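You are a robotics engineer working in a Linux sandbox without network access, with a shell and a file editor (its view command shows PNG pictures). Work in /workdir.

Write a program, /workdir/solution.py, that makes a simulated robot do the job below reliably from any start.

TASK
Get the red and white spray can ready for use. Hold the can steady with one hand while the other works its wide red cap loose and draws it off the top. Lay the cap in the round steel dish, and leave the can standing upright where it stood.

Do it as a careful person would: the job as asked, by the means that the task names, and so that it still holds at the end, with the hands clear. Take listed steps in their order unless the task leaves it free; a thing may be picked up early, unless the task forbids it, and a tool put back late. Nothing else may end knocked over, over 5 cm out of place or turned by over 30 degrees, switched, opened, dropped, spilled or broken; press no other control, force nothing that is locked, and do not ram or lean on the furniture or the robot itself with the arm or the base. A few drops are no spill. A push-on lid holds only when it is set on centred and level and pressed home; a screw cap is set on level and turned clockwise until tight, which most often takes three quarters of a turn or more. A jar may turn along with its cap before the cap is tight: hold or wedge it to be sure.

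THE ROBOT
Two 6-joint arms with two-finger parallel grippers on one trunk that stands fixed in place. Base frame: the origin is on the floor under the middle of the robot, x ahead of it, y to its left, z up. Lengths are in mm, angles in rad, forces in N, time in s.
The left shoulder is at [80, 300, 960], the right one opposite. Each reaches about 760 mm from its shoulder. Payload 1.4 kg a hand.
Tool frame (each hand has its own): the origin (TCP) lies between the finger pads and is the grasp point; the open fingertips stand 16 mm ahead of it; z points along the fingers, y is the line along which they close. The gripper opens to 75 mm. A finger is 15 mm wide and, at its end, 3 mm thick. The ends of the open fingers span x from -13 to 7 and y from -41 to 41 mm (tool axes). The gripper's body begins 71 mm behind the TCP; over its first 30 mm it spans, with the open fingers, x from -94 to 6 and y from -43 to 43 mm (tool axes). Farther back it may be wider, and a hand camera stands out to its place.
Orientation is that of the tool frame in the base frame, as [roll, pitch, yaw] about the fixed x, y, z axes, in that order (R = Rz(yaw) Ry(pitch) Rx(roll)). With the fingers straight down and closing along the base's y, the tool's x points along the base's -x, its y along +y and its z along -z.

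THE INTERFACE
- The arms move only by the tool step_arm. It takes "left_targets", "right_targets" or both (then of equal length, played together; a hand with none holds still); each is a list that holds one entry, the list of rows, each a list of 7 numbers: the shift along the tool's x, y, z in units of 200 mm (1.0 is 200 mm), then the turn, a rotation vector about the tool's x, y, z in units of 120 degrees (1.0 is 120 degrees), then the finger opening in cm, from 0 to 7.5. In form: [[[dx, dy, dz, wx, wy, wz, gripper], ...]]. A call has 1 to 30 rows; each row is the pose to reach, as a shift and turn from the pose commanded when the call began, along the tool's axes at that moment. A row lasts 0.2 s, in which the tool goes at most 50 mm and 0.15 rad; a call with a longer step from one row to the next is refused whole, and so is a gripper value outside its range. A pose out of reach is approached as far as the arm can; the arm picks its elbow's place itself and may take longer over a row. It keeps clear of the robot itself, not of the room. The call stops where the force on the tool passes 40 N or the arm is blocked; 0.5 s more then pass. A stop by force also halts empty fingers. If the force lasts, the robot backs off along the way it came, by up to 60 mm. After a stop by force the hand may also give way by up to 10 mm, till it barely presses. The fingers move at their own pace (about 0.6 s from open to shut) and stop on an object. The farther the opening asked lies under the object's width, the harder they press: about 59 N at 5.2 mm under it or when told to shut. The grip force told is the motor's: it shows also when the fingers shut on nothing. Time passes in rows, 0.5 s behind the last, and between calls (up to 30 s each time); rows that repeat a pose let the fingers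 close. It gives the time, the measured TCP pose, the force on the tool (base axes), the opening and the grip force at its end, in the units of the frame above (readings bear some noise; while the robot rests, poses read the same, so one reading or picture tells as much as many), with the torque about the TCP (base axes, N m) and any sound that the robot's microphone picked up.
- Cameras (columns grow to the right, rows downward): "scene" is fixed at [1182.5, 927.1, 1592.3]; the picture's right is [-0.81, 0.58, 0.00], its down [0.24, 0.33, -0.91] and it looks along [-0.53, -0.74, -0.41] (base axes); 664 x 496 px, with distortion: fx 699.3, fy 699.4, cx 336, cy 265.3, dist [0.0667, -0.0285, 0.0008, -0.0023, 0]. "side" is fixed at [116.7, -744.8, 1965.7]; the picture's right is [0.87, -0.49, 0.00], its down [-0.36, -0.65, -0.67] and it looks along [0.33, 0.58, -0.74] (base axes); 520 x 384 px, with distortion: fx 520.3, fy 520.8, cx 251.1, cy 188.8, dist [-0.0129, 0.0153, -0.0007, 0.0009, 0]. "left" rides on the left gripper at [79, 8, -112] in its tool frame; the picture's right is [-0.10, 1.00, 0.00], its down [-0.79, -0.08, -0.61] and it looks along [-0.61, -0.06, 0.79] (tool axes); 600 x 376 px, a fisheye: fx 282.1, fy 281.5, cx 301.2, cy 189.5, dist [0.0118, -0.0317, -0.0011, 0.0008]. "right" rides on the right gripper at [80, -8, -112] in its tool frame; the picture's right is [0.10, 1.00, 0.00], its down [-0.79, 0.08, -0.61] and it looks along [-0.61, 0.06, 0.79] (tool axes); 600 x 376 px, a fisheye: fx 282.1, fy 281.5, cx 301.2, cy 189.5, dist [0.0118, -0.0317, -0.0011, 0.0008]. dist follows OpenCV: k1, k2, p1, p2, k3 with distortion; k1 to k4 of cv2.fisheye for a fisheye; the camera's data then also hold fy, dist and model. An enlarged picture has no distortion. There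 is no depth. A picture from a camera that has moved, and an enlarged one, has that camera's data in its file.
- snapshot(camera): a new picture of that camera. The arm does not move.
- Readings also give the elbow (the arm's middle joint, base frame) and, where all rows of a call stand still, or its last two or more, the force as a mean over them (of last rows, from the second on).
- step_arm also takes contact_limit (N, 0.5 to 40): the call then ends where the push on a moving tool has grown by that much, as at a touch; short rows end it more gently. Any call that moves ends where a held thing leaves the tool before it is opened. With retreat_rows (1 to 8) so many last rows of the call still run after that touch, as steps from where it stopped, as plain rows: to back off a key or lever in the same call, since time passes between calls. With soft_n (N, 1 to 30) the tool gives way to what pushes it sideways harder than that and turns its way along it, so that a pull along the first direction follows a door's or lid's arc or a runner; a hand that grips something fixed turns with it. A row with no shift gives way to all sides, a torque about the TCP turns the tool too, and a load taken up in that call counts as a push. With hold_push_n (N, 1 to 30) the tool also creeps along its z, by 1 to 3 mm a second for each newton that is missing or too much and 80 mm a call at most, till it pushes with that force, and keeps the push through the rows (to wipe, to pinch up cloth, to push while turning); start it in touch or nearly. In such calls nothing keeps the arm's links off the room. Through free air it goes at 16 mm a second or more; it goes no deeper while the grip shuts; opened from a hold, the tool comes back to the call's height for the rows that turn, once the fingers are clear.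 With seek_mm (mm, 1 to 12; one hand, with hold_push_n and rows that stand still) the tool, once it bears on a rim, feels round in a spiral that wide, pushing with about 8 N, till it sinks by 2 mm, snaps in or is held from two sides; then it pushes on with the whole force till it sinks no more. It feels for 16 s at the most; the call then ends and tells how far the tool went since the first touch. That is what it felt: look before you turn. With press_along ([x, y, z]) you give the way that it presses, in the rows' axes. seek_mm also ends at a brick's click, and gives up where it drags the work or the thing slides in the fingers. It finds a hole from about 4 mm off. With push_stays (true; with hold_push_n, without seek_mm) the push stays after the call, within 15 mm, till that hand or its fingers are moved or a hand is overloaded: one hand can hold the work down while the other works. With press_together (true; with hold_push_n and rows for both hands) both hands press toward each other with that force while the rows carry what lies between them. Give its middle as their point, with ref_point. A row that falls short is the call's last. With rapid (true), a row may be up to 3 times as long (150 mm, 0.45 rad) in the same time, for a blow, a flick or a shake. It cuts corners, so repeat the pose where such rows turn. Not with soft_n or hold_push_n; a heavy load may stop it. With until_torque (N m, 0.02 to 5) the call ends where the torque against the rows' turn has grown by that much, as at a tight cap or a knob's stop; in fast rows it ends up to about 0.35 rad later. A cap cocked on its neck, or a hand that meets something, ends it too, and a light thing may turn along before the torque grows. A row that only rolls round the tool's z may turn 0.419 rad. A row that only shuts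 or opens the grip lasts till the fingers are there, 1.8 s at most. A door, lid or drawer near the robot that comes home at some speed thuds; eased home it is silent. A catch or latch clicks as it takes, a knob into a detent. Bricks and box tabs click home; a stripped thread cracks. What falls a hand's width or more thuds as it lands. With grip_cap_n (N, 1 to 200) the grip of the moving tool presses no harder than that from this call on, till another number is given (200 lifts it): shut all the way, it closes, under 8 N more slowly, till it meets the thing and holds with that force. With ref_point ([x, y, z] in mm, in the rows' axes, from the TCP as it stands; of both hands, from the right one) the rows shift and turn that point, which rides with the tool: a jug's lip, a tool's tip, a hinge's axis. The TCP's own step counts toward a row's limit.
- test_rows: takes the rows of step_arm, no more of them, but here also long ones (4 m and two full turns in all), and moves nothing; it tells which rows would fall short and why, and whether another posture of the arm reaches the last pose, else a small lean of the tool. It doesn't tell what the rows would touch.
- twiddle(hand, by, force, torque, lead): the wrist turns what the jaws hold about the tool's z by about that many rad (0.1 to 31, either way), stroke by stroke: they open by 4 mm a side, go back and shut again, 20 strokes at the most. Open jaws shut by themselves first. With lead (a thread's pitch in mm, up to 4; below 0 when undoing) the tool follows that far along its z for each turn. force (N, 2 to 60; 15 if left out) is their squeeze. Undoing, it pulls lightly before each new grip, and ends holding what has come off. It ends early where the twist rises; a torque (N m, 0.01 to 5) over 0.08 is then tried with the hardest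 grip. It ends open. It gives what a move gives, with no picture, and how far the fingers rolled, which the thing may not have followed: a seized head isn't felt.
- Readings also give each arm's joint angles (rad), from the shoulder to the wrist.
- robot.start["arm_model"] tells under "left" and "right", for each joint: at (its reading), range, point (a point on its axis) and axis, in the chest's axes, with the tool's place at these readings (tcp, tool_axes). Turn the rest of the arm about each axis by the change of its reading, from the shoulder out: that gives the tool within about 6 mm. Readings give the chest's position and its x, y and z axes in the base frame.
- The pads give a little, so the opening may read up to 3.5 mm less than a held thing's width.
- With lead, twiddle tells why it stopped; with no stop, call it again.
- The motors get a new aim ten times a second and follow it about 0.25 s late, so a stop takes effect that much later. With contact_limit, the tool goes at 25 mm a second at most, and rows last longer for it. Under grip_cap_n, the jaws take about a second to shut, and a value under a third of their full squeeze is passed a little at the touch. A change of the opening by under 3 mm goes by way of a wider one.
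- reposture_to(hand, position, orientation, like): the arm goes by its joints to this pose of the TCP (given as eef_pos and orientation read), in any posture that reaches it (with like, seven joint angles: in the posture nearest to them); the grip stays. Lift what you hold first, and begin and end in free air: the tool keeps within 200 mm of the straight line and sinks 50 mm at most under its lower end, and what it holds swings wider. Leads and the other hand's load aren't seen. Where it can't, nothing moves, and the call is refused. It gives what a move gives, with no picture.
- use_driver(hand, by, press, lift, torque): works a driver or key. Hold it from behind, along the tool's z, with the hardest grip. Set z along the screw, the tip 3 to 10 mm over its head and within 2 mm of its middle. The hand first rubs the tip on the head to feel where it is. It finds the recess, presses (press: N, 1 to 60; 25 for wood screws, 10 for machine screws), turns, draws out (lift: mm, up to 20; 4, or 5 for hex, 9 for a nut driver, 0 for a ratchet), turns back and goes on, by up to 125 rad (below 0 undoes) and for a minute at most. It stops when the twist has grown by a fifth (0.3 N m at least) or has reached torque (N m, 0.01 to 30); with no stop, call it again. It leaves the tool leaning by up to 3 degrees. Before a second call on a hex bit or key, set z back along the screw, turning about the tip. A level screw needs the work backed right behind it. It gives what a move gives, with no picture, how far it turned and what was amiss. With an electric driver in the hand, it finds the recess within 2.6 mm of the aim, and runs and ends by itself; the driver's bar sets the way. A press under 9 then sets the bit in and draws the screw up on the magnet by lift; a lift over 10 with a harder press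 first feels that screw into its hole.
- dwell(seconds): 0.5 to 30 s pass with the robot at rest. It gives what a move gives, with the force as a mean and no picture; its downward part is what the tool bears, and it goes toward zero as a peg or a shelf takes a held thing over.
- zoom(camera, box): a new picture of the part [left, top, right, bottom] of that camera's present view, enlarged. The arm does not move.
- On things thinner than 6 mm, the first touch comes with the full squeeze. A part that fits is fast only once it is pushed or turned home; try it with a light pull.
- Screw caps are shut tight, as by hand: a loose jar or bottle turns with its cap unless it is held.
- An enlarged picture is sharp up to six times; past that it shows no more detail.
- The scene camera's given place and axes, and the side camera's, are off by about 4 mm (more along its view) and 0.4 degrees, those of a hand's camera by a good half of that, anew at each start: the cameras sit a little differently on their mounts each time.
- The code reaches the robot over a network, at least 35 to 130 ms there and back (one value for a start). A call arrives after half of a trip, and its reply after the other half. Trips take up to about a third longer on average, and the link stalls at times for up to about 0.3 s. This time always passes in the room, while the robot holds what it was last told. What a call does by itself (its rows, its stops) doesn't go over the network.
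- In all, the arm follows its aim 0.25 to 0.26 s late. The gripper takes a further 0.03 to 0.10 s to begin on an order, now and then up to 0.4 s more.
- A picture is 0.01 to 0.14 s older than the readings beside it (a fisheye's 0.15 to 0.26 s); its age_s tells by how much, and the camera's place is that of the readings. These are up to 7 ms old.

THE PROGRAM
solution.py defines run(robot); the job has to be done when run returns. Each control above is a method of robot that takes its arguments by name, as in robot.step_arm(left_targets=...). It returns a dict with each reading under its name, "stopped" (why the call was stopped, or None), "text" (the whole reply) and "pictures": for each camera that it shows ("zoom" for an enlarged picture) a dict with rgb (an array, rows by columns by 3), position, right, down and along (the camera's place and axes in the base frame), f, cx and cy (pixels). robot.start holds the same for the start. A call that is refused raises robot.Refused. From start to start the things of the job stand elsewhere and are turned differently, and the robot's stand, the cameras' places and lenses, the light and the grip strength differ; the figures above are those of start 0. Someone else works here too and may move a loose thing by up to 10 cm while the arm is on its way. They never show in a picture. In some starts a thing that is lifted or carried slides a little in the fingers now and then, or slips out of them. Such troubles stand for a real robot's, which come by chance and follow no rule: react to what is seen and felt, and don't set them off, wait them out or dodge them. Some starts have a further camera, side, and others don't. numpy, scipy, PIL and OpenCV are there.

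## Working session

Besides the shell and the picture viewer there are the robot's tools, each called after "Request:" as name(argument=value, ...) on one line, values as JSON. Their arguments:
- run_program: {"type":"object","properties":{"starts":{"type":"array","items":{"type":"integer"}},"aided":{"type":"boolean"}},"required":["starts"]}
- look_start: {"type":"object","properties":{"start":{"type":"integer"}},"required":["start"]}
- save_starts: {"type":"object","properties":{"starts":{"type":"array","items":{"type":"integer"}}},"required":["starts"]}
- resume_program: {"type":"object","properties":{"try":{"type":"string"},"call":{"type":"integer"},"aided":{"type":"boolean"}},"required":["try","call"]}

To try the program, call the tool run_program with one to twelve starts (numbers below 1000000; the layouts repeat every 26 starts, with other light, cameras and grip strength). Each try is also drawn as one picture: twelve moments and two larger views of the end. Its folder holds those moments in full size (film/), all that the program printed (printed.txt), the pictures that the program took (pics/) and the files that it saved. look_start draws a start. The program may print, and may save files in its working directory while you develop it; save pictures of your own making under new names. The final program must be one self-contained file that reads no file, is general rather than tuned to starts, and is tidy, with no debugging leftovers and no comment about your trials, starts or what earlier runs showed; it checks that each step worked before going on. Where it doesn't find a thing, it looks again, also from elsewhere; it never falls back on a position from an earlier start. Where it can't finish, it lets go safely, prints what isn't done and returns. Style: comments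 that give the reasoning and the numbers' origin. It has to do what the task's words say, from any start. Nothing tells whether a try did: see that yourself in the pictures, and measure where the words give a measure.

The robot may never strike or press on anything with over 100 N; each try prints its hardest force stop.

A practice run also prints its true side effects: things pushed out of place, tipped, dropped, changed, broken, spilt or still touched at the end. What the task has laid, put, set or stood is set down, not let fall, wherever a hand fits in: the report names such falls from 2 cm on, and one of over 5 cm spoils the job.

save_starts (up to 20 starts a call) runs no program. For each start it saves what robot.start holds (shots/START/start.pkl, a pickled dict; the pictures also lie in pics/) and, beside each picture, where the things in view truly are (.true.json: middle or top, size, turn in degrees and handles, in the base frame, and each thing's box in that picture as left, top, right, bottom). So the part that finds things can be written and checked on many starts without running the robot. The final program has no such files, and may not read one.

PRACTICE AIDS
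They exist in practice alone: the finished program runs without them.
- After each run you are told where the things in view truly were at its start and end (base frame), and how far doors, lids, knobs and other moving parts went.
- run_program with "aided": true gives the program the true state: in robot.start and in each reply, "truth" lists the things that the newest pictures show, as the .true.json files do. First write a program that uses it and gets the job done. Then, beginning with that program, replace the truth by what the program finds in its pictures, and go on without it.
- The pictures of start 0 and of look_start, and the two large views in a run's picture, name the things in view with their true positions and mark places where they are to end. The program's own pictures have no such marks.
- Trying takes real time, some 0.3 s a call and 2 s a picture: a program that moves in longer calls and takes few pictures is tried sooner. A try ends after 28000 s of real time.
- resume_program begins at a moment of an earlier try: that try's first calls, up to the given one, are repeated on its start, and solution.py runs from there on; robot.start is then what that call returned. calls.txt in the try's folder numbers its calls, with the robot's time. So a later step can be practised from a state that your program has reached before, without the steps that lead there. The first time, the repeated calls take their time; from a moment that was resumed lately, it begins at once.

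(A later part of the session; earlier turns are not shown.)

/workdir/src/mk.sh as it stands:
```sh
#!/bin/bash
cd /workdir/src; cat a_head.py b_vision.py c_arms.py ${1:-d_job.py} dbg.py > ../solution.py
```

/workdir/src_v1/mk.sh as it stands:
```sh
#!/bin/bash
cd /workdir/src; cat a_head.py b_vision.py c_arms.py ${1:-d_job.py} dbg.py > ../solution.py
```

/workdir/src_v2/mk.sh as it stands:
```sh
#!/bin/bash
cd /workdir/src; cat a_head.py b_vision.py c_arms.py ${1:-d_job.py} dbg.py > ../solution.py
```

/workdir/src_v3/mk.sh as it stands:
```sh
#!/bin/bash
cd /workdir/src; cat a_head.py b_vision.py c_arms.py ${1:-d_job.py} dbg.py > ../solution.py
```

```bash
cd /workdir/src && sed -n 1,420p d_job.py
```

```text
# ---------------------------------------------------------------------------------------------
# The job
# ---------------------------------------------------------------------------------------------

# The right hand. Steeper than 18 degrees its body would meet the cap. At 10 degrees its camera
# hangs 77 under the TCP and its fingers stand 105 over it.
HOLD_PITCH = 10 * DEG
CARRY_HEIGHT = 100.0    # on the label, with the camera 23 clear of the bench
HOLD_HEIGHT = 33.0      # the fingers then end some 15 under those of the left hand
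HOLD_DEPTH = 3.0        # the TCP goes this far past the can's axis, where the pads are wider
CARRY_LIFT = 22.0       # the arm dips as it sets off; from so low a can that slips stays standing
CAN_WEIGHT = 4.0        # N
# The left hand.
CAP_GRIP = 159.0        # a little over the cap's middle, which keeps the hand high in the dish
CAP_CENTRE = 28.0       # of a loose cap: 23 over what it stands on, or 33 if it lies on its side
CAP_HANG = CAP_GRIP - CAP_BOTTOM
CAP_OVER = 190.0        # from here down on the cap; a level way in would graze the right hand
CAP_SHORT = 2.0         # the TCP stays this far before the cap's axis, for the sake of reach
CAP_DRAW = 55.0         # the nozzle stands 31 up into the cap
HANDS_APART = 80 * DEG  # seen from above; the two grippers then clear each other
LAST_LOOK = 30.0        # from here the fingertips are still 7 clear of the can
DISH_SCORE = 0.47       # the dish scores 0.5 to 0.85, the best of the clutter up to 0.45


def dish_clearance(spot, azimuth, dish, low=True):
    """Gap between the dish and a thing of the can's width with the hand at it.

    Thing, camera and open fingers count as discs; the fingers only if the hand is `low`.
    """
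    ahead, aside = level(azimuth), np.cross(UP, level(azimuth))
    parts = [(0, 0, CAN_RADIUS), (-125, 0, 20)]
    if low:
        parts += [(a, side * b, radius) for side in (-1, 1)
                  for a, b, radius in ((15, 39, 6), (-5, 38, 10), (-45, 48, 13))]
    return min(distance(spot + a * ahead + b * aside, dish) - radius
               for a, b, radius in parts) - DISH_RADIUS


def passing_gap(spot, azimuth, thing):
    """How near a thing's centre is to the gripper, 122 wide, on its way in to a spot."""
    behind = np.clip((thing - spot) @ level(azimuth), -200, 0)
    return distance(thing, spot + behind * level(azimuth)) - 61


def camera_drop(pitch):
    """How far a hand's camera hangs under its TCP."""
    return (CAMERA_CORNERS @ [np.cos(pitch), 0, np.sin(pitch)]).max()


def hold_pose(spot, azimuth, height, short=-HOLD_DEPTH):
    return facing(spot, azimuth, short, height, HOLD_PITCH)


class Job:
    def __init__(self, robot):
        self.rig = Rig(robot)
        self.left, self.right = self.rig.left, self.rig.right
        # Places count from the right hand's first look; all later ones are matched to it.
        self.can = self.dish = self.edge = None
        self.home = None            # the can's own place
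        self.home_azimuth = None    # from where the right hand first took it
        self.turned = 0.0           # how far it has been turned since
        self.capped = True
        self.cap_azimuth = None     # from where the left hand takes the cap
        self.grip_pitch = None      # the left hand's pitch at which the cap in it is level
        # Out from under the bench's edge: up, and 20 back so that the fingers clear it.
        self.rests = {hand: facing(hand.position, 0, 20, 150, 55 * DEG)
                      for hand in (self.left, self.right)}

    # ---- looking ----

    def rough_can(self):
        """The can by the fixed cameras, to within 50, anywhere in the arms' reach; or None."""
        for camera in self.rig.fixed_cameras:
            view = self.rig.fixed_view(camera)
            found = find_can(view, np.array([650, 0, BENCH]), (220, 450, 6), self.capped)
            if found:
                return np.r_[found[0][:2], BENCH]
        return None

    def exact_can(self):
        """After a survey, the can's place by the fixed cameras, or else by that survey.

        A fixed camera is matched to the first survey in which it sees the can; its tilt of up to
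        a degree looks like a shift of up to 30. From then on it tells places to within 6, and
        the right hand's camera only to within 16.
        """
        places = []
        for camera in self.rig.fixed_cameras:
            matched = camera in self.rig.offsets
            window = (24, 24, 0) if matched else (30, 30, 30)
            found = find_can(self.rig.fixed_view(camera), self.can, window, self.capped)
            if found and not matched:
                self.rig.offsets[camera] = self.can - found[0]
            elif found and distance(found[0], self.can) < 24:
                places.append(found[0])
        return np.mean(places or [self.can], axis=0)

    def rough_dish(self):
        """Renew the dish's place, to within 15, by the matched cameras. False if none shows it."""
        best = DISH_SCORE
        for camera in self.rig.offsets:
            dish, score = find_dish(self.rig.fixed_view(camera), (self.edge + 150, 50), (130, 400))
            if score > best:
                best, self.dish = score, dish
        DBG('rough dish', self.dish)
        return best > DISH_SCORE

    def sight_can(self, hand, window):
        """Look at the can and learn from it how the hand truly stands. Gives the view and foot.

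        The can stands upright on the bench, which tells the hand's lean and height.
        """
        view = self.rig.view(hand)
        found = find_can(view, self.can, window, self.capped)
        if not found:
            return view, None
        foot, axis = found
        motion = turning(np.cross(axis, UP), hand.position)
        motion = shifted(motion, (self.can - apply(motion, foot)) * UP)
        hand.correct(motion)
        view.pose, foot = motion @ view.pose, apply(motion, foot)
        DBG('sight', hand, foot, hand.error[:3, 3], Rotation.from_matrix(hand.error[:3, :3]).as_rotvec() / DEG)
        return view, foot

    def check_can(self, hand, window, limit):
        """Look at the can. A difference from its known place up to `limit` is the arm's error."""
        _, foot = self.sight_can(hand, window)
        if foot is None or distance(foot, self.can) > limit:
            raise Trouble(f"the {hand.name} hand does not see the can where it was")
        hand.correct(make_pose(self.can - foot, np.eye(3)))

    def can_places(self):
        """Where to look for the can, and from how far aside: the likely first, then all along."""
        for aside in (0, 15 * DEG, -15 * DEG):
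            if self.can is not None:
                yield self.can, aside
            rough = self.rough_can()
            if rough is not None:
                yield rough, -aside
        for y in (-150, -350, 50):
            yield np.array([620, y, BENCH]), 0

    def overview(self, hand, place, aside=0.0):
        """Put a hand where its camera takes in a place and the bench's edge before it.

        It is then higher than anything near the edge. Past 420 from the shoulder the wrist
        cannot bend down so far.
        """
        short = max(220, distance(place, hand.shoulder) - 420)
        hand.move(facing(place, heading(place - hand.shoulder) + aside, short, 180, 52 * DEG))

    def survey(self):
        """Measure the can against the bench's edge with the right hand's camera."""
        right = self.right
        right.error = np.eye(4)     # it changes with the posture
        for self.can, aside in self.can_places():
            self.overview(right, self.can, aside)
            view, foot = self.sight_can(right, (150, 150, 54))
            if foot is None:
                continue
            if distance(foot, self.can) > 45:       # off to the side the fit is less true
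                self.can = foot
                self.overview(right, foot, aside)
                view, foot = self.sight_can(right, (54, 54, 54))
            edge = foot is not None and find_edge(view, foot)
            if edge:
                # The bench is fixed and square to the robot, so any slant or shift of its edge
                # is the hand's. The play in the joints makes up to 25 of it.
                motion = turning(-edge[1] * UP, right.position)
                seen = apply(motion, foot)[0] - edge[0]
                self.edge = seen if self.edge is None else self.edge
                motion = shifted(motion, [self.edge - seen, 0, 0])
                right.correct(motion)
                self.can = apply(motion, foot)
                DBG('survey', self.can, self.edge)
                return
        raise Trouble("no upright can was found")

    def face(self, place, short):
        """Put the left hand `short` before a place on the bench, for a look under its fingers.

        From farther back, where it has to be for a far place, it looks flatter.
        """
        azimuth = heading(place - self.left.shoulder)
        poses = [facing(place, azimuth, back, 140, max(52 - back / 5, 20) * DEG)
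                 for back in range(short, 300, 10)]
        self.left.move(next((p for p in poses if self.left.slack(p) > 8), poses[-1]), speed=120)

    def look_at_dish(self, place, short):
        """Measure the dish near a place with the left hand's camera. False if it is not there."""
        self.face(place, short)
        view = self.rig.view(self.left)
        dish, score = find_dish(view, place, (110, 110), np.arange(-20, 21, 4))
        if score > DISH_SCORE:
            self.left.correct(make_pose(UP * (BENCH - dish[2]), np.eye(3)))
            self.dish = np.r_[dish[:2], BENCH]
        return score > DISH_SCORE

    def confirm_dish(self):
        """Look from close by until the dish is found where it is thought to be."""
        for _ in range(3):
            thought = self.dish
            if not (self.look_at_dish(thought, 60) or self.rough_dish()):
                break
            if distance(self.dish, thought) < 30:
                return True
        return False

    def sight_dish(self):
        """Measure the dish; if it is not where it was, look for it along the bench."""
        if self.dish is not None and self.confirm_dish():
            return
        for aside in (280, 180, 380, 480):
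            place = np.array([self.edge + 130, self.can[1] + aside, BENCH])
            if self.look_at_dish(place, 110) and self.confirm_dish():
                return
        raise Trouble("the dish was not found")

    # ---- planning ----

    def cap_pitch(self, spot, azimuth, margin):
        """The steepest pitch at which the left hand can draw the cap off, or None."""
        for pitch in np.radians([15, 10, 5, 0]):
            if self.left.slack(facing(spot, azimuth, 0, CAP_GRIP + CAP_DRAW, pitch)) > margin:
                return pitch
        return None

    def way_clearance(self, start_azimuth, spot, azimuth):
        """The least gap to the dish while the can is carried straight to a spot."""
        return min(dish_clearance(self.can + part * (spot - self.can),
                                  start_azimuth + part * (azimuth - start_azimuth),
                                  self.dish, low=False) for part in np.linspace(0.1, 1, 10))

    def choose_spot(self, start_azimuth, may_stay):
        """The nearest spot at which both hands can work, and the right hand's azimuth there."""
        spots = list(grid((self.edge + 62, self.can[1] + 120, BENCH), (16, 220, 0), 8))
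        options = []
        for spot in spots + [self.can] * may_stay:
            # A carried can lands up to 8 off its aim, so a new spot needs that much more room.
            stays = spot is self.can
            margin = 14 if stays else 22
            for azimuth in np.radians([30, 20, 40, 10]):
                # The camera's front, 115 behind the TCP and 24 wide, must miss the edge.
                overhang = (self.edge - spot[0] + (115 - HOLD_DEPTH) * np.cos(azimuth)
                            - 12 * np.sin(azimuth))
                pitch = self.cap_pitch(spot, azimuth - HANDS_APART, margin + 6)
                reach = self.right.slack(hold_pose(spot, azimuth, CARRY_HEIGHT + CARRY_LIFT))
                if pitch is None or min(overhang, reach) < margin:
                    continue
                # In mm of way: a flat left hand, carrying at all and a can near the edge cost extra.
                cost = 0.8 * (15 - pitch / DEG) ** 2 + abs(azimuth / DEG - 30)
                if not stays:
                    cost += 100 if self.home_azimuth is None else 400
                    cost += distance(spot, self.can) + 3 * max(0, self.edge + 60 - spot[0])
                options.append((cost, spot, azimuth))
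        best = (np.inf, None, None)
        for cost, spot, azimuth in sorted(options, key=lambda option: option[0]):
            if cost > best[0]:
                break
            # The dish's place is known to within 15, and only a can that is carried can graze it.
            gap = dish_clearance(spot, azimuth, self.dish)
            way = gap if spot is self.can else self.way_clearance(start_azimuth, spot, azimuth)
            cost += 10 * max(0, 28 - gap) + 5 * max(0, 20 - way)
            if gap > 5 and cost < best[0]:
                best = (cost, spot, azimuth)
        DBG('plan', best)
        if best[1] is None:
            raise Trouble("there is no free spot at which both hands reach the can")
        return best[1:]

    def laying(self):
        """TCP's spot, azimuth, pitch and lowest height to lay the cap, and whether the can hinders.

        At 28 degrees the camera stays 12 over the bench while the cap lies on the dish's floor.
        For a far dish the hand is flatter, which keeps it higher, and uses the near side: there
        is 29 to spare on the floor and 41 at the rim.
        """
        natural = heading(self.dish - self.left.shoulder)
        options = []
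        for aside, short, pitch in product(range(0, 25, 6), range(0, 37, 3), range(8, 29, 2)):
            azimuth, tilt = natural - aside * DEG, pitch * DEG - self.grip_pitch
            # A tilted cap lands on its far edge and rocks back from there.
            rocks = CAP_HANG * np.sin(tilt) + CAN_RADIUS * (1 - np.cos(tilt))
            spot = self.dish + (rocks - short - CAP_SHORT) * level(azimuth)
            lowest = max(DISH_FLOOR + CAP_HANG - 6, camera_drop(pitch * DEG) + 3)
            if self.left.slack(facing(spot, azimuth, 0, lowest + 5, pitch * DEG)) > 1:
                gap = passing_gap(spot, azimuth, self.can) - CAN_RADIUS
                crowding = max(0, 20 - gap) + aside / 6
                options.append((28 - pitch + short / 4 + max(0, short - 18) + crowding,
                                spot, azimuth, pitch * DEG, lowest, crowding > 0))
        if not options:
            raise Trouble("the dish is out of the left hand's reach")
        return min(options, key=lambda option: option[0])[1:]

    # ---- the can ----

    def close_in(self, azimuth):
        """Bring the right hand just before the can, by stages, in case someone has moved it."""
        for short, height, pitch in ((150, 130, 35), (90, CARRY_HEIGHT + 5, 27)):
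            self.right.move(facing(self.can, azimuth, short, height, pitch * DEG))
            self.check_can(self.right, (120, 120, 42), 22)
        self.right.move(hold_pose(self.can, azimuth, CARRY_HEIGHT, LAST_LOOK), within=3)
        # The bare can's red band is out of view from here; the fit starts where it just stood.
        self.check_can(self.right, (42, 42, 30) if self.capped else (0, 0, 0), 22)

    def grip_can(self, azimuth, height):
        """From the last look: line up, slide the fingers round the can, sink and shut."""
        right = self.right
        right.move(hold_pose(self.can, azimuth, CARRY_HEIGHT, LAST_LOOK - 5), within=1.5)
        right.move(hold_pose(self.can, azimuth, CARRY_HEIGHT), speed=50, within=3)
        if height < CARRY_HEIGHT:
            right.move(hold_pose(self.can, azimuth, height), speed=60, within=3)
        right.grip()

    def carry_can(self, start_azimuth, spot, azimuth):
        """From the last look: take the can, stand it at a spot, and let go of it.

        If it slips, the hand springs up and may shut on its top. Legs of 25 at most are too
        short to pull it over that way, and it is let go where it stands.
        """
        right = self.right
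        height = CARRY_HEIGHT + CARRY_LIFT
        if self.way_clearance(start_azimuth, spot, azimuth) < 0:
            height += DISH_FLOOR + CAP_TOP - CAP_BOTTOM     # over the dish with the cap in it
        self.grip_can(start_azimuth, CARRY_HEIGHT)
        self.rig.step({right: right.loaded_aim(CAN_WEIGHT + 1)}, speed=60)
        DBG('load', right, right.load)
        start, turn = self.can, azimuth - start_azimuth
        count = int(max(distance(start, spot) / 25, abs(turn) / (8 * DEG))) + 1
        # Each leg makes good what the last one missed, so lifting and lowering are given twice.
        aloft = [(part, height) for part in (0, *np.linspace(0, 1, count + 1))]
        for part, height in aloft + [(1, CARRY_HEIGHT)] * 2:
            self.can = start + part * (spot - start)
            self.turned = start_azimuth + part * turn - self.home_azimuth
            right.move(hold_pose(self.can, start_azimuth + part * turn, height), speed=60)
            DBG('leg', right.load)
            # Friction keeps a hand that lifts under its aim, unless it has lost its load.
            sprang_up = part == 0 and right.position[2] > BENCH + height + 6
            if sprang_up or not right.holds or right.load < 0.7 * CAN_WEIGHT:
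                if height > CARRY_HEIGHT:
                    print("The can slipped in the fingers.")
                break
        self.let_go_of_can()

    def let_go_of_can(self):
        """Stand the can on the bench if it is lifted, open, and draw the right hand back."""
        right = self.right
        if right.holds:
            right.set_down(BENCH + CARRY_HEIGHT - 25, 0.4)
        if right.opening == SHUT or distance(right.position, self.can) < 40:
            right.set_jaws(OPEN)
            right.back_off(55)

    def hold_can(self):
        """Get the right hand to hold the can low down, at a spot where the left can work.

        Gives the hand's azimuth.
        """
        for _ in range(4):
            self.survey()
            if self.home_azimuth is None:
                self.home = self.exact_can()
            if not self.rough_dish() and self.dish is None:
                self.sight_dish()
                self.left.move(self.rests[self.left])
            natural = heading(self.can - self.right.shoulder)
            spot, azimuth = self.choose_spot(natural, may_stay=True)
            stays = spot is self.can
            self.close_in(azimuth if stays else natural)
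            if self.home_azimuth is None:
                self.home_azimuth = azimuth if stays else natural
            if stays:
                self.grip_can(azimuth, HOLD_HEIGHT)
                return azimuth
            self.rough_dish()
            self.carry_can(natural, *self.choose_spot(natural, may_stay=False))
        raise Trouble("the can did not come to stand where both hands reach it")

    def stand_can_back(self):
        """Set the can on its own place, turned as it was, until a look finds it there."""
        self.let_go_of_can()
        for _ in range(4):
            self.survey()
            shift = (self.exact_can() - self.home) * [1, 1, 0]
            DBG('home', shift, self.can - self.home, self.turned / DEG)
            if np.linalg.norm(shift) < 12 and abs(self.turned) < 10 * DEG:
                return
            self.close_in(self.home_azimuth + self.turned)
            self.carry_can(self.home_azimuth + self.turned, self.can - shift, self.home_azimuth)
        raise Trouble("the can did not come to stand on its own place")

    # ---- the cap ----

    def cap_pose(self, height, short=CAP_SHORT):
        return facing(self.can, self.cap_azimuth, short, height, self.grip_pitch)

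    def grip_cap(self):
        """With the can held: look twice, then come down over the cap and shut."""
        left = self.left
        self.grip_pitch = 20 * DEG
        for short, within in ((130, None), (LAST_LOOK, 3)):
            left.move(self.cap_pose(CAP_OVER, short), within=within)
            self.check_can(left, (54, 54, 54), 60)
            if not within:
                self.grip_pitch = self.cap_pitch(self.can, self.cap_azimuth, 15) or 0.0
        left.move(self.cap_pose(CAP_OVER), speed=50, within=1.5)
        left.move(self.cap_pose(CAP_GRIP), speed=50, within=2.5)
        left.grip()

    def draw_cap(self):
        """Work the cap loose, draw it up off the nozzle and take it aside, over the bench."""
        self.work_cap_loose()
        self.left.move(self.cap_pose(CAP_GRIP + CAP_DRAW), speed=60, within=5)
        # The hand dips by up to 20 as it sets off sideways, so it leaves the nozzle on the rise.
        self.left.move(shifted(self.cap_pose(CAP_GRIP + CAP_DRAW), [0, 70, 35]), speed=60)
        self.check_cap_held()
```

```bash
cd /workdir/src && sed -n '421,$p' d_job.py; cat dbg.py
```

```text
    def check_cap_held(self):
        if not self.left.holds:
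            raise Trouble("the cap slipped out of the fingers")

    def work_cap_loose(self):
        """Twist the cap to and fro by 10 degrees under a growing pull; it gives at 1 to 10 N.

        The right hand bears down with what the can's weight does not take, so the can stays on
        the bench. Each stroke also takes back half of what the hands have drifted sideways.
        """
        left, right = self.left, self.right
        starts = {hand: hand.position for hand in (left, right)}
        idle = {hand: hand.aim for hand in (left, right)}
        aims, more = dict(idle), 1.2
        for stroke in range(16):
            twist = (10 if stroke == 0 else 20) * (-1) ** stroke * DEG
            aims[left] = left.loaded_aim(more, turning(twist * UP, aims[left][:3, 3]) @ aims[left])
            aims[right] = right.loaded_aim(-more if stroke > 1 else 0, aims[right])
            for hand in aims:
                aims[hand] = shifted(aims[hand], (starts[hand] - hand.position) * [0.5, 0.5, 0])
            # The robot may take the pull for a blocked arm and drop it; the next stroke renews it.
            with suppress(Blocked):
                self.rig.step(aims, speed=40)
            DBG('pull', more * (stroke + 1), left, right)
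            if (left.position - starts[left] - (right.position - starts[right]))[2] > 12:
                self.capped = False
                self.rig.step({right: idle[right]})
                return
        self.rig.step(idle)
        raise Trouble("the cap does not come loose")

    def go_over_dish(self):
        """Bring the cap over the dish; a second time if the dish has been moved meanwhile."""
        for _ in range(2):
            self.sight_dish()
            self.check_cap_held()
            dish, (spot, azimuth, pitch, _, _) = self.dish, self.laying()
            DBG('laying', spot, azimuth / DEG, pitch / DEG)
            # At 100 the cap clears the rim by 20. A stretched arm reaches higher when flatter.
            poses = [facing(spot, azimuth, 0, 100, pitch - k * DEG) for k in range(0, 12, 2)]
            over = next((pose for pose in poses if self.left.slack(pose) > 3), poses[-1])
            self.left.move(over, speed=100, within=4)
            self.rough_dish()
            moved, self.dish = distance(self.dish, dish), dish
            DBG('dishmoved', moved)
            if moved < 30:
                break
        return over

    def lay_cap(self):
        """Lower the cap until the dish bears it, let go, and look that it lies there."""
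        left = self.left
        if self.laying()[-1]:       # the can is in the left hand's way, so it goes back first
            left.move(facing(self.can + [20, 230, 0], 0, 0, 120, 20 * DEG), speed=120)
            self.stand_can_back()
        over = self.go_over_dish()
        spot, azimuth, pitch, lowest, _ = self.laying()
        left.move(facing(spot, azimuth, 0, max(72, lowest + 4), pitch), speed=50)
        self.check_cap_held()
        left.set_down(BENCH + lowest + 4, left.load - 1.1)
        left.set_jaws(OPEN)
        left.move(shifted(over, 10 * UP - 8 * level(azimuth)), speed=60)
        if not self.cap_in_dish():
            raise Trouble("the cap is not in the dish")

    def cap_in_dish(self):
        self.face(self.dish, 90)
        centres = grid(self.dish + (DISH_FLOOR + CAP_CENTRE) * UP, (36, 36, 4), 4)
        return find_cap(self.rig.view(self.left), centres) is not None

    # ---- a cap that has got away ----

    def search_views(self):
        for camera in self.rig.fixed_cameras:
            yield self.rig.fixed_view(camera)
        for y in (250, 100, -50):
            self.overview(self.left, np.array([self.edge + 120, y, BENCH]))
            yield self.rig.view(self.left)

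    def find_loose_cap(self):
        """Its centre. It may hang on the nozzle, crooked but at its old height, or lie about."""
        on_can = grid(self.can + (CAP_BOTTOM + CAP_TOP) / 2 * UP, (36, 36, 0), 2)
        on_bench = grid((self.edge + 140, 50, BENCH + CAP_CENTRE), (140, 400, 0), 4)
        on_bench = on_bench[distance(on_bench.T, self.can) > 55]
        for view in self.search_views():
            for centres in (on_can, on_bench):
                cap = find_cap(view, centres)
                if cap is not None:
                    return cap
        raise Trouble("the cap was not found")

    def grip_loose_cap(self, cap, azimuth):
        """Look twice, then come down over it and shut."""
        left, height = self.left, cap[2] - BENCH
        left.move(facing(cap, azimuth, 130, CAP_OVER, 20 * DEG))
        for short in (90, 45):
            left.move(facing(cap, azimuth, short, height + 45, self.grip_pitch), speed=100, within=3)
            # This camera tells the side and the height well, but hardly the distance.
            across = Rotation.from_rotvec(azimuth * UP).apply(grid((0, 0, 0), (0, 50, 30), 2))
            found = find_cap(self.rig.view(left), cap + across)
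            if found is None:
                raise Trouble("the left hand does not see the cap")
            left.correct(make_pose((cap - found) * UP, np.eye(3)))
            cap = np.r_[found[:2], cap[2]]
        left.move(facing(cap, azimuth, 12, height + 35, self.grip_pitch), speed=50, within=1.5)
        left.move(facing(cap, azimuth, -3, height + 4, self.grip_pitch), speed=50, within=3)
        left.grip()

    def pick_up_cap(self, cap):
        """Take it off the bench, from the side that keeps clearest of the can and the dish."""
        left = self.left
        self.let_go_of_can()
        self.right.move(self.rests[self.right])
        self.grip_pitch = 33 * DEG      # the camera hangs 18 under the TCP
        azimuths = heading(cap - left.shoulder) + np.radians([0, 15, -15, 30, -30, 45, -45])
        gaps = {azimuth: min(passing_gap(cap, azimuth, self.can) - CAN_RADIUS,
                             dish_clearance(cap, azimuth, self.dish), 15)
                for azimuth in azimuths
                if left.slack(facing(cap, azimuth, 0, CAP_CENTRE + 5, self.grip_pitch)) > 0}
        if max(gaps.values(), default=-np.inf) < -15:
            raise Trouble("the cap lies where the left hand cannot get at it")
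        azimuth = max(gaps, key=gaps.get)
        self.grip_loose_cap(cap, azimuth)
        left.move(facing(cap, azimuth, 15, 120, 20 * DEG), speed=60)
        self.check_cap_held()

    # ---- the whole ----

    def cap_to_dish(self):
        """Bring the cap into the dish from wherever it is."""
        if self.capped:
            self.cap_azimuth = self.hold_can() - HANDS_APART
            self.grip_cap()
            self.draw_cap()
        elif not self.left.holds:
            if self.cap_in_dish():
                return
            self.left.move(self.rests[self.left])
            cap = self.find_loose_cap()
            if cap[2] > BENCH + CAP_BOTTOM:
                self.grip_loose_cap(cap, self.cap_azimuth)
                self.draw_cap()
            else:
                self.pick_up_cap(cap)
        self.lay_cap()

    def park_left(self):
        """Take the left hand out of the way. A cap still in it is first set on the bench."""
        left = self.left
        if left.holds:
            spot = np.array([self.edge + 50, left.shoulder[1] + 60, BENCH])
            for height in (120, 70):
                left.move(facing(spot, 0, 0, height, 33 * DEG), speed=100)
            left.set_down(BENCH + 20, left.load - 1.1)
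            left.set_jaws(OPEN)
            left.move(shifted(left.pose, 80 * UP), speed=60)
        left.move(self.rests[left])

    def free_hands(self):
        """After a mishap: let go and draw back.

        A cap that is off stays in the left hand, and the can it came off in the right.
        """
        left = self.left
        if left.opening == SHUT and (self.capped or not left.holds):
            left.set_jaws(OPEN)
        if distance(left.position, self.rests[left][:3, 3]) > 50:
            left.move(shifted(left.pose, 40 * UP), speed=60)
            if not left.holds:
                left.back_off(80)
                left.move(self.rests[left])
        if self.can is not None and (self.capped or self.right.position[2] > BENCH + 2 * HOLD_HEIGHT):
            self.let_go_of_can()

    def attempt(self, step):
        """Try a step up to five times, each time from free hands and a new look."""
        for _ in range(5):
            try:
                step()
                return True
            except Trouble as trouble:
                print(f"Trouble: {trouble}.")
                DBG('TROUBLE', trouble)
            try:
                self.free_hands()
            except Trouble as trouble:
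                print(f"Trouble while letting go: {trouble}.")
                DBG('TROUBLE2', trouble)
        return False

    def work(self):
        self.can = self.rough_can()
        self.rig.step(self.rests)
        if not self.attempt(self.cap_to_dish):
            print("Not done: the cap is not in the dish.")
        self.attempt(self.park_left)
        if self.home_azimuth is not None and not self.attempt(self.stand_can_back):
            print("Not done: the can is not seen upright on its place.")


def run(robot):
    Job(robot).work()

import pickle, traceback
_LOG=open('log.txt','w'); np.set_printoptions(precision=2,suppress=True,linewidth=200)
def _ang(P):
    z=P[:3,2]; az=heading(z); p=-np.arcsin(z[2]); M=facing(np.zeros(3),az,0,0,p)[:3,:3].T@P[:3,:3]
    return np.round(np.array([az,p,np.arctan2(M[1,0],M[0,0])])/DEG,1)
def _f(x):
    if isinstance(x,Hand):
        r=x.rig.reading
        return 't%.0f %s %s %s w%.1f F%s lead%s'%(r['time'],x.name[0],np.round(x.position,1),_ang(x.pose),r[x.name+'_width'],np.round(r[x.name+'_ft_force']).astype(int),np.round(x.aim[:3,3]-x.read_pose[:3,3]).astype(int))
    if isinstance(x,np.ndarray) and x.shape==(4,4): return '-> %s %s'%(np.round(x[:3,3],1),_ang(x))
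    if isinstance(x,(float,np.floating)): return '%.2f'%x
    if isinstance(x,(tuple,list)): return '('+' '.join(_f(y) for y in x)+')'
    return str(x)
def DBG(*a): print(' '.join(' '.join(_f(x) for x in a).split()).replace('[ ','['),file=_LOG,flush=True)
class _Spy:
    def __init__(s,r): s._r=r; s._k=0; s.start=r.start; s.Refused=r.Refused
    def step_arm(s,**kw):
        r=s._r.step_arm(**kw)
        x=[l for l in r['text'].split('\n') if 'sound' in l or 'short' in l or 'heard' in l]
        if r['stopped'] or x: DBG('!!',r['stopped'],x)
        return r
    def snapshot(s,**kw):
        r=s._r.snapshot(**kw); s._k+=1; pickle.dump(r,open('s%02d_%s.pkl'%(s._k,kw['camera']),'wb'))
        DBG('snap',s._k,kw['camera'],[(x['name'][:5],x.get('centre'),x.get('tilt')) for x in r.get('truth',[]) if x['name'] in('lid','penetrating oil can','steel parts dish')])
        return r
    def __getattr__(s,n): return getattr(s._r,n)
_run=run
def run(robot):
    try: _run(_Spy(robot))
    except Exception: DBG(traceback.format_exc()); raise
```

```bash
cd /workdir/src && ./mk.sh && python -c "import ast;ast.parse(open('../solution.py').read())" && rm -rf ../src_v4 && cp -r ../src ../src_v4 && cat ../dev/sum.py ../dev/lg.sh
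```

```text
# short summary of the logs of one run: sum.py NNN
import sys,glob,re,numpy as np
for d in sorted(glob.glob('/workdir/runs/%s_*'%sys.argv[1]),key=lambda d:int(d.split('start')[1])):
    L=open(d+'/log.txt').read().split('\n'); out=[d.split('_')[-1]]
    tilt=[int(x) for l in L for x in re.findall(r'\(penet \([^)]*\) (\d+)\)',l)]
    q=[]
    for i,l in enumerate(L):
        if l.startswith('can ') and not L[i+1].startswith('can '):
            j=i; qq=[]
            while L[j].startswith('can '): qq.append(float(L[j].split()[2])); j-=1
            if 'left' in L[j] or 'right' in L[j]: q.append(max(qq))
    pulls=[l.split()[1] for l in L if l.startswith('pull')]
    out.append('tilt%s q%.2f pull %s'%(max(tilt) if tilt else '-',min(q) if q else 0,pulls[-1] if pulls else '-'))
    out.append('carries %d'%sum(l.startswith('load') for l in L))
    out.append('home '+','.join('%.0f'%np.linalg.norm([float(x) for x in l.split('[')[1].split(']')[0].split()]) for l in L if l.startswith('home')))
    out.append('Ldish '+','.join(L[i+1].split()[-1][:-1] for i,l in enumerate(L) if l.startswith('snap') and ' left' in l and L[i+1].startswith('dish')))
    out.append('in '+','.join(l.split()[1] for l in L if l.startswith('cap ')))
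    out+= [re.sub(r'approached as far as the arm can: ','',l)[:130] for l in L if (l.startswith('!!') and 'pop' not in l) or l.startswith('TROUBLE') or 'Error' in l]
    print(' | '.join(out))
#!/bin/bash
# lg.sh dir pattern
sed -E 's/\.00//g; s/\(penet ([^)]*\)) ([0-9]+)\)/C\1\2/; s/\(lid ([^)]*\)) ([0-9]+)\)/L\1\2/; s/ ?\(steel [^)]*\) [0-9]+\)//; s/ 940\. ?\]/]/g' /workdir/runs/$1/log.txt | grep -E "$2" | cut -c1-${3:-150}
```

Request:
run_program(starts=[306,332,358,384,301,313], aided=true)

```text
start 306: the program ran to its end; ended at 217 s after 181 calls; force stops 0; side effects: none; picture: runs/034_start306/film.png
truly, at the start (base frame, mm): penetrating oil can middle [649.0, -210.0, 1021.0], turned -148.0 degrees; parts dish top [744.0, -34.0, 954.0], turned -85.0 degrees; lid middle [649.0, -210.0, 1093.0], turned -148.0 degrees; steel parts dish middle [744.0, -34.0, 961.0], turned -85.0 degrees
truly, at the end (base frame, mm): penetrating oil can middle [653.0, -207.0, 1021.0], turned -145.0 degrees; parts dish top [744.0, -34.0, 954.0], turned -85.0 degrees; lid middle [728.0, -23.0, 977.0], turned -103.0 degrees; steel parts dish middle [744.0, -34.0, 961.0], turned -85.0 degrees
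truly, parts that move: hex cover bolt turns from 0 (shut) to 180 (open) degrees: 0 at the start, 0 to 0 on the way, 0 at the end; shaft handwheel turns from 0 (shut) to 360 (open) degrees: -0 at the start, -0 to -0 on the way, -0 at the end; gearbox cover slides from -1 (shut) to 1 (open) mm: 0 at the start, 0 to 0 on the way, 0 at the end; slotted cover screw turns from 0 (shut) to 360 (open) degrees: 0 at the start, 0 to 0 on the way, 0 at the end; socket cap screw turns from 0 (shut) to 360 (open) degrees: 0 at the start, 0 to 0 on the way, 0 at the end

start 332: the program ran to its end; ended at 299 s after 253 calls; force stops 0; side effects: none; picture: runs/034_start332/film.png
truly, at the start (base frame, mm): penetrating oil can middle [649.0, -210.0, 1021.0], turned -148.0 degrees; parts dish top [744.0, -34.0, 954.0], turned -85.0 degrees; lid middle [649.0, -210.0, 1093.0], turned -148.0 degrees; steel parts dish middle [744.0, -34.0, 961.0], turned -85.0 degrees
truly, at the end (base frame, mm): penetrating oil can middle [651.0, -210.0, 1021.0], turned -161.0 degrees; parts dish top [744.0, -34.0, 954.0], turned -85.0 degrees; lid middle [721.0, -25.0, 977.0], turned -115.0 degrees; steel parts dish middle [744.0, -34.0, 961.0], turned -85.0 degrees
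truly, parts that move: hex cover bolt turns from 0 (shut) to 180 (open) degrees: 0 at the start, 0 to 0 on the way, 0 at the end; shaft handwheel turns from 0 (shut) to 360 (open) degrees: -0 at the start, -0 to -0 on the way, -0 at the end; gearbox cover slides from -1 (shut) to 1 (open) mm: 0 at the start, 0 to 0 on the way, 0 at the end; slotted cover screw turns from 0 (shut) to 360 (open) degrees: 0 at the start, 0 to 0 on the way, 0 at the end; socket cap screw turns from 0 (shut) to 360 (open) degrees: 0 at the start, 0 to 0 on the way, 0 at the end
The can slipped in the fingers.
The can slipped in the fingers.
The can slipped in the fingers.

start 358: the program ran to its end; ended at 181 s after 137 calls; force stops 0; side effects: none; picture: runs/034_start358/film.png
truly, at the start (base frame, mm): penetrating oil can middle [649.0, -210.0, 1021.0], turned -148.0 degrees; parts dish top [744.0, -34.0, 954.0], turned -85.0 degrees; lid middle [649.0, -210.0, 1093.0], turned -148.0 degrees; steel parts dish middle [744.0, -34.0, 961.0], turned -85.0 degrees
truly, at the end (base frame, mm): penetrating oil can middle [653.0, -210.0, 1021.0], turned -147.0 degrees; parts dish top [744.0, -34.0, 954.0], turned -85.0 degrees; lid middle [725.0, -21.0, 977.0], turned -112.0 degrees; steel parts dish middle [744.0, -34.0, 961.0], turned -85.0 degrees
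truly, parts that move: hex cover bolt turns from 0 (shut) to 180 (open) degrees: 0 at the start, 0 to 0 on the way, 0 at the end; shaft handwheel turns from 0 (shut) to 360 (open) degrees: -0 at the start, -0 to -0 on the way, -0 at the end; gearbox cover slides from -1 (shut) to 1 (open) mm: 0 at the start, 0 to 0 on the way, 0 at the end; slotted cover screw turns from 0 (shut) to 360 (open) degrees: 0 at the start, 0 to 0 on the way, 0 at the end; socket cap screw turns from 0 (shut) to 360 (open) degrees: 0 at the start, 0 to 0 on the way, 0 at the end

start 384: the program ran to its end; ended at 280 s after 223 calls; force stops 0; side effects: none; picture: runs/034_start384/film.png
truly, at the start (base frame, mm): penetrating oil can middle [649.0, -210.0, 1021.0], turned -148.0 degrees; parts dish top [744.0, -34.0, 954.0], turned -85.0 degrees; lid middle [649.0, -210.0, 1093.0], turned -148.0 degrees; steel parts dish middle [744.0, -34.0, 961.0], turned -85.0 degrees
truly, at the end (base frame, mm): penetrating oil can middle [651.0, -209.0, 1021.0], turned -146.0 degrees; parts dish top [744.0, -34.0, 954.0], turned -85.0 degrees; lid middle [726.0, -19.0, 977.0], turned -102.0 degrees; steel parts dish middle [744.0, -34.0, 961.0], turned -85.0 degrees
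truly, parts that move: hex cover bolt turns from 0 (shut) to 180 (open) degrees: 0 at the start, 0 to 0 on the way, 0 at the end; shaft handwheel turns from 0 (shut) to 360 (open) degrees: -0 at the start, -0 to -0 on the way, -0 at the end; gearbox cover slides from -1 (shut) to 1 (open) mm: 0 at the start, 0 to 0 on the way, 0 at the end; slotted cover screw turns from 0 (shut) to 360 (open) degrees: 0 at the start, 0 to 0 on the way, 0 at the end; socket cap screw turns from 0 (shut) to 360 (open) degrees: 0 at the start, 0 to 0 on the way, 0 at the end
Trouble: the left hand did not get to its place.
Trouble: the left hand did not get to its place.

start 301: the program ran to its end; ended at 81 s after 66 calls; force stops 0; side effects: none; picture: runs/034_start301/film.png
truly, at the start (base frame, mm): penetrating oil can middle [568.0, -92.0, 1021.0], turned -95.0 degrees; parts dish top [612.0, 197.0, 954.0], turned -109.0 degrees; steel parts dish middle [612.0, 197.0, 961.0], turned -109.0 degrees; lid middle [568.0, -92.0, 1093.0], turned -95.0 degrees
truly, at the end (base frame, mm): penetrating oil can middle [565.0, -99.0, 1021.0], turned -99.0 degrees; parts dish top [612.0, 197.0, 954.0], turned -109.0 degrees; lid middle [616.0, 197.0, 977.0], turned -43.0 degrees; steel parts dish middle [612.0, 197.0, 961.0], turned -109.0 degrees; orange flat screwdriver middle [780.0, -202.0, 953.0], turned -86.0 degrees
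truly, parts that move: shaft handwheel turns from 0 (shut) to 360 (open) degrees: -0 at the start, -0 to -0 on the way, -0 at the end; hex cover bolt turns from 0 (shut) to 180 (open) degrees: 0 at the start, 0 to 0 on the way, 0 at the end

start 313: the program ran to its end; ended at 154 s after 128 calls; force stops 0; side effects: none; picture: runs/034_start313/film.png
truly, at the start (base frame, mm): penetrating oil can middle [684.0, -67.0, 1021.0], turned 47.0 degrees; parts dish top [645.0, 185.0, 954.0], turned -130.0 degrees; steel parts dish middle [645.0, 185.0, 961.0], turned -130.0 degrees; lid middle [684.0, -67.0, 1093.0], turned 47.0 degrees; orange flat screwdriver middle [830.0, -252.0, 953.0], turned -86.0 degrees
truly, at the end (base frame, mm): penetrating oil can middle [689.0, -65.0, 1021.0], turned 47.0 degrees; parts dish top [645.0, 185.0, 954.0], turned -130.0 degrees; lid middle [645.0, 187.0, 977.0], turned 95.0 degrees; steel parts dish middle [645.0, 185.0, 961.0], turned -130.0 degrees; orange flat screwdriver middle [830.0, -252.0, 953.0], turned -86.0 degrees; broad plastic scraper middle [826.0, -52.0, 942.0], turned -87.0 degrees
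truly, parts that move: shaft handwheel turns from 0 (shut) to 360 (open) degrees: -0 at the start, -0 to -0 on the way, -0 at the end; hex cover bolt turns from 0 (shut) to 180 (open) degrees: 0 at the start, 0 to 0 on the way, 0 at the end
```

```bash
cd /workdir && python dev/sum.py 034; dev/lg.sh 034_start384 '.' 170 | sed -n '1,400p' | grep -n -B14 -A6 TROUBLE | cut -c1-190
```

```text
start301 | tilt2 q0.83 pull 7.20 | carries 0 | home 8 | Ldish 0.61 | in 1.00
start306 | tilt0 q0.68 pull 3.60 | carries 3 | home 267,8,12,3 | Ldish 0.65 | in 0.98
start313 | tilt1 q0.64 pull 2.40 | carries 2 | home 101,6 | Ldish 0.59 | in 1.00
start332 | tilt0 q0.74 pull 2.40 | carries 6 | home 300,291,290,10,14,2 | Ldish 0.64 | in 0.90 | !! None (right hand out of reach, row 7 (row 7: the arm is stretched; short by 8.0 mm and 0.0 rad))
start358 | tilt0 q0.66 pull 2.40 | carries 2 | home 266,4,4 | Ldish 0.68 | in 0.94
start384 | tilt0 q0.72 pull 3.60 | carries 2 | home 267,2,2 | Ldish 0.70 | in 0.88 | TROUBLE the left hand did not get to its place | TROUBLE the left hand did not get to its place
100-move t67 r [617.3 42.5 1038.8] [30. 10. -0.1] w74.9 F[-2 -1 -1] lead[2 -1 0] -> [616.6 42. 1040. ] [30. 10. 0.]
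101-move t69 r [640.7 55.6 1041. ] [29.9 10.1 0.1] w74.9 F[-7 -3 -2] lead[3 1 -6] -> [640.9 56. 1040. ] [30. 10. 0.]
102-move t72 r [640.8 56.1 970.4] [30.1 10.2 0.1] w74.9 F[3 2 2] lead[1 -1 -7] -> [640.9 56. 973. ] [30. 10. 0.]
103-jaws t74 r [640.8 56.2 970. ] [29.9 10.2 0. ] w64.6 F[-1 -1 1] lead[1 -1 -7]
104-move t76 l [552.1 154.8 1130.2] [-49.6 20.2 -0.4] w74.9 F[-9 0 -6] lead[3 -2 2] -> [554.7 154.1 1130. ] [-50. 20. -0.]
105-snap 18 left (C(631 53 1021)0 L(631 53 1093)0)
106-can 0.96 0.78 [638.61 54.56 944.93] [-0. -0.01 1. ] [644.27 48.54 946. ]
107-sight t76 l [552.1 154.8 1123.9] [-49.8 19.6 -1.1] w74.9 F[-9 0 -6] lead[3 -2 2] [638.21 51.81] [5.87 0.04 2.16] [0.23 -0.57 -0.61]
108-move t78 l [619.7 78.6 1132.4] [-50.5 9.7 0.6] w74.9 F[-4 1 -1] lead[3 -3 -1] -> [619. 77.5 1130. ] [-50. 10. 0.]
109-snap 19 left (C(631 53 1021)0 L(631 53 1093)0)
110-can 0.63 0.98 [634.87 51.84 940.71] [-0. 0.01 1. ] [644.27 42.54]
111-sight t78 l [619.7 78.6 1132.1] [-50.4 10.2 1.1] w74.9 F[-4 1 -1] lead[3 -3 -1] [634.86 54.35] [6.93 1.85 0.32] [0.15 0.01 -0.14]
112-move t82 l [637.3 56.4 1129.6] [-49.7 10.3 -0.2] w74.9 F[-10 4 -5] lead[2 -3 -4] -> [637. 56.1 1130. ] [-50. 10. 0.]
113-move t89 l [638.1 56.7 1082.7] [-49.9 11. -0.5] w74.9 F[-2 0 -2] lead[-1 1 12] -> [637. 56.1 1099. ] [-50. 10. 0.]
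114:TROUBLE the left hand did not get to its place
115-move t91 l [635.6 56.7 1125.8] [-49.9 10.5 -0.2] w74.9 F[-7 1 -3] lead[3 0 -3] -> [637.8 55.9 1122.5] [-50. 11. -0.6]
116-move t93 l [587.9 115.9 1116.6] [-49.9 11.7 -1.4] w74.9 F[6 -2 2] lead[-1 2 6] -> [584.1 117.8 1125.8] [-49.9 10.5 -0.2]
117-move t96 l [378.6 298.8 1091.5] [-0.8 54.5 0.9] w74.9 F[2 0 -1] lead[-2 3 4] -> [377.7 300.1 1090. ] [0. 55. 0.]
118-jaws t98 r [641.2 56. 969.9] [30.2 10.1 -0. ] w74.9 F[-1 0 2] lead[1 -1 -7]
119-move t100 r [594.9 28.4 953.4] [30.2 11.8 -0. ] w74.9 F[4 3 -1] lead[-1 -1 10] -> [593.7 28.4 969.9] [30.2 10.1 -0. ]
120-move t102 r [416.8 -81.5 1130. ] [31.2 50.5 -0.2] w74.9 F[-6 -3 -7] lead[0 0 0] -> [417.8 -80.5 1120. ] [31.5 52. -0. ]
--
144-move t117 r [616.9 41.7 1038.4] [30. 10.1 0.1] w74.9 F[-4 -2 -2] lead[1 1 1] -> [616.6 41.7 1040. ] [30. 10. 0.]
145-move t119 r [641.4 56.6 1041. ] [30.1 9.8 0.1] w74.9 F[1 1 0] lead[2 0 -5] -> [640.9 55.7 1040. ] [30. 10. 0.]
146-move t122 r [641. 56.1 973.7] [30. 10.1 -0.2] w74.9 F[0 1 3] lead[1 -2 -10] -> [640.9 55.7 973. ] [30. 10. 0.]
147-jaws t124 r [641.6 55.8 973.7] [30.1 9.8 -0.2] w64.3 F[0 0 1] lead[1 -1 -10]
148-move t126 l [548. 160.2 1132.1] [-49. 20.1 -0.7] w74.9 F[-3 0 -2] lead[5 -3 1] -> [554.7 153.8 1130. ] [-50. 20. -0.]
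149-snap 26 left (C(630 55 1021)0 L(630 55 1093)0)
150-can 0.97 0.84 [637.19 62.15 937.88] [0.01 -0.02 1. ] [638.27 60.19]
151-sight t126 l [548. 160.2 1131.2] [-49.2 18.8 -1.3] w74.9 F[-3 0 -2] lead[5 -3 1] [638.64 57.63] [7.48 4.61 2.64] [0.36 -1.28 -0.67]
152-move t128 l [619.3 75.9 1132.3] [-50.7 10.1 0.3] w74.9 F[-9 3 -4] lead[4 -2 -1] -> [619. 77.2 1130. ] [-50. 10. 0.]
153-snap 27 left (C(630 55 1021)0 L(630 55 1093)0)
154-can 0.64 0.98 [638.5 48.27 940.11] [-0.01 0.02 1. ] [644.27 42.19]
155-sight t128 l [619.3 75.9 1133. ] [-50.6 11.6 0.7] w74.9 F[-9 3 -4] lead[4 -2 -1] [636.35 53.02] [5.99 2.08 4.7 ] [0.3 0.22 -0.27]
156-move t131 l [637.7 56. 1131.3] [-50. 9.9 0.2] w74.9 F[-3 2 -1] lead[3 -3 -4] -> [637. 55.7 1130. ] [-50. 10. 0.]
157-move t138 l [640.6 54.3 1117.6] [-49.9 8.1 1.2] w74.9 F[1 0 8] lead[-9 4 -81] -> [637. 55.7 1099. ] [-50. 10. 0.]
158:TROUBLE the left hand did not get to its place
159-move t141 l [638.4 53.8 1161.4] [-50. 7.7 1.3] w74.9 F[-5 2 -2] lead[2 0 -4] -> [639.4 52.4 1161. ] [-50.1 7.8 1.2]
160-move t143 l [591.8 114. 1151.8] [-49.8 8.9 0.4] w74.9 F[4 -2 1] lead[-3 2 6] -> [587. 115. 1161.4] [-50. 7.7 1.3]
161-move t146 l [376.9 299.9 1093.6] [-0.7 54.2 0.9] w74.9 F[3 0 2] lead[-2 2 2] -> [377.7 300.1 1090. ] [0. 55. 0.]
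162-jaws t147 r [641.7 55.9 973.5] [30.1 9.7 -0.2] w74.9 F[0 0 2] lead[1 -1 -10]
163-move t149 r [594.8 28.4 954.3] [30.2 11.7 -0.2] w74.9 F[4 2 -1] lead[0 -2 9] -> [594.1 28.3 973.5] [30.1 9.7 -0.2]
164-move t151 r [415.4 -83.5 1131. ] [30.7 50.2 -0.7] w74.9 F[-4 -3 -4] lead[2 1 -2] -> [417.9 -80.7 1120. ] [31.5 52. -0. ]
```

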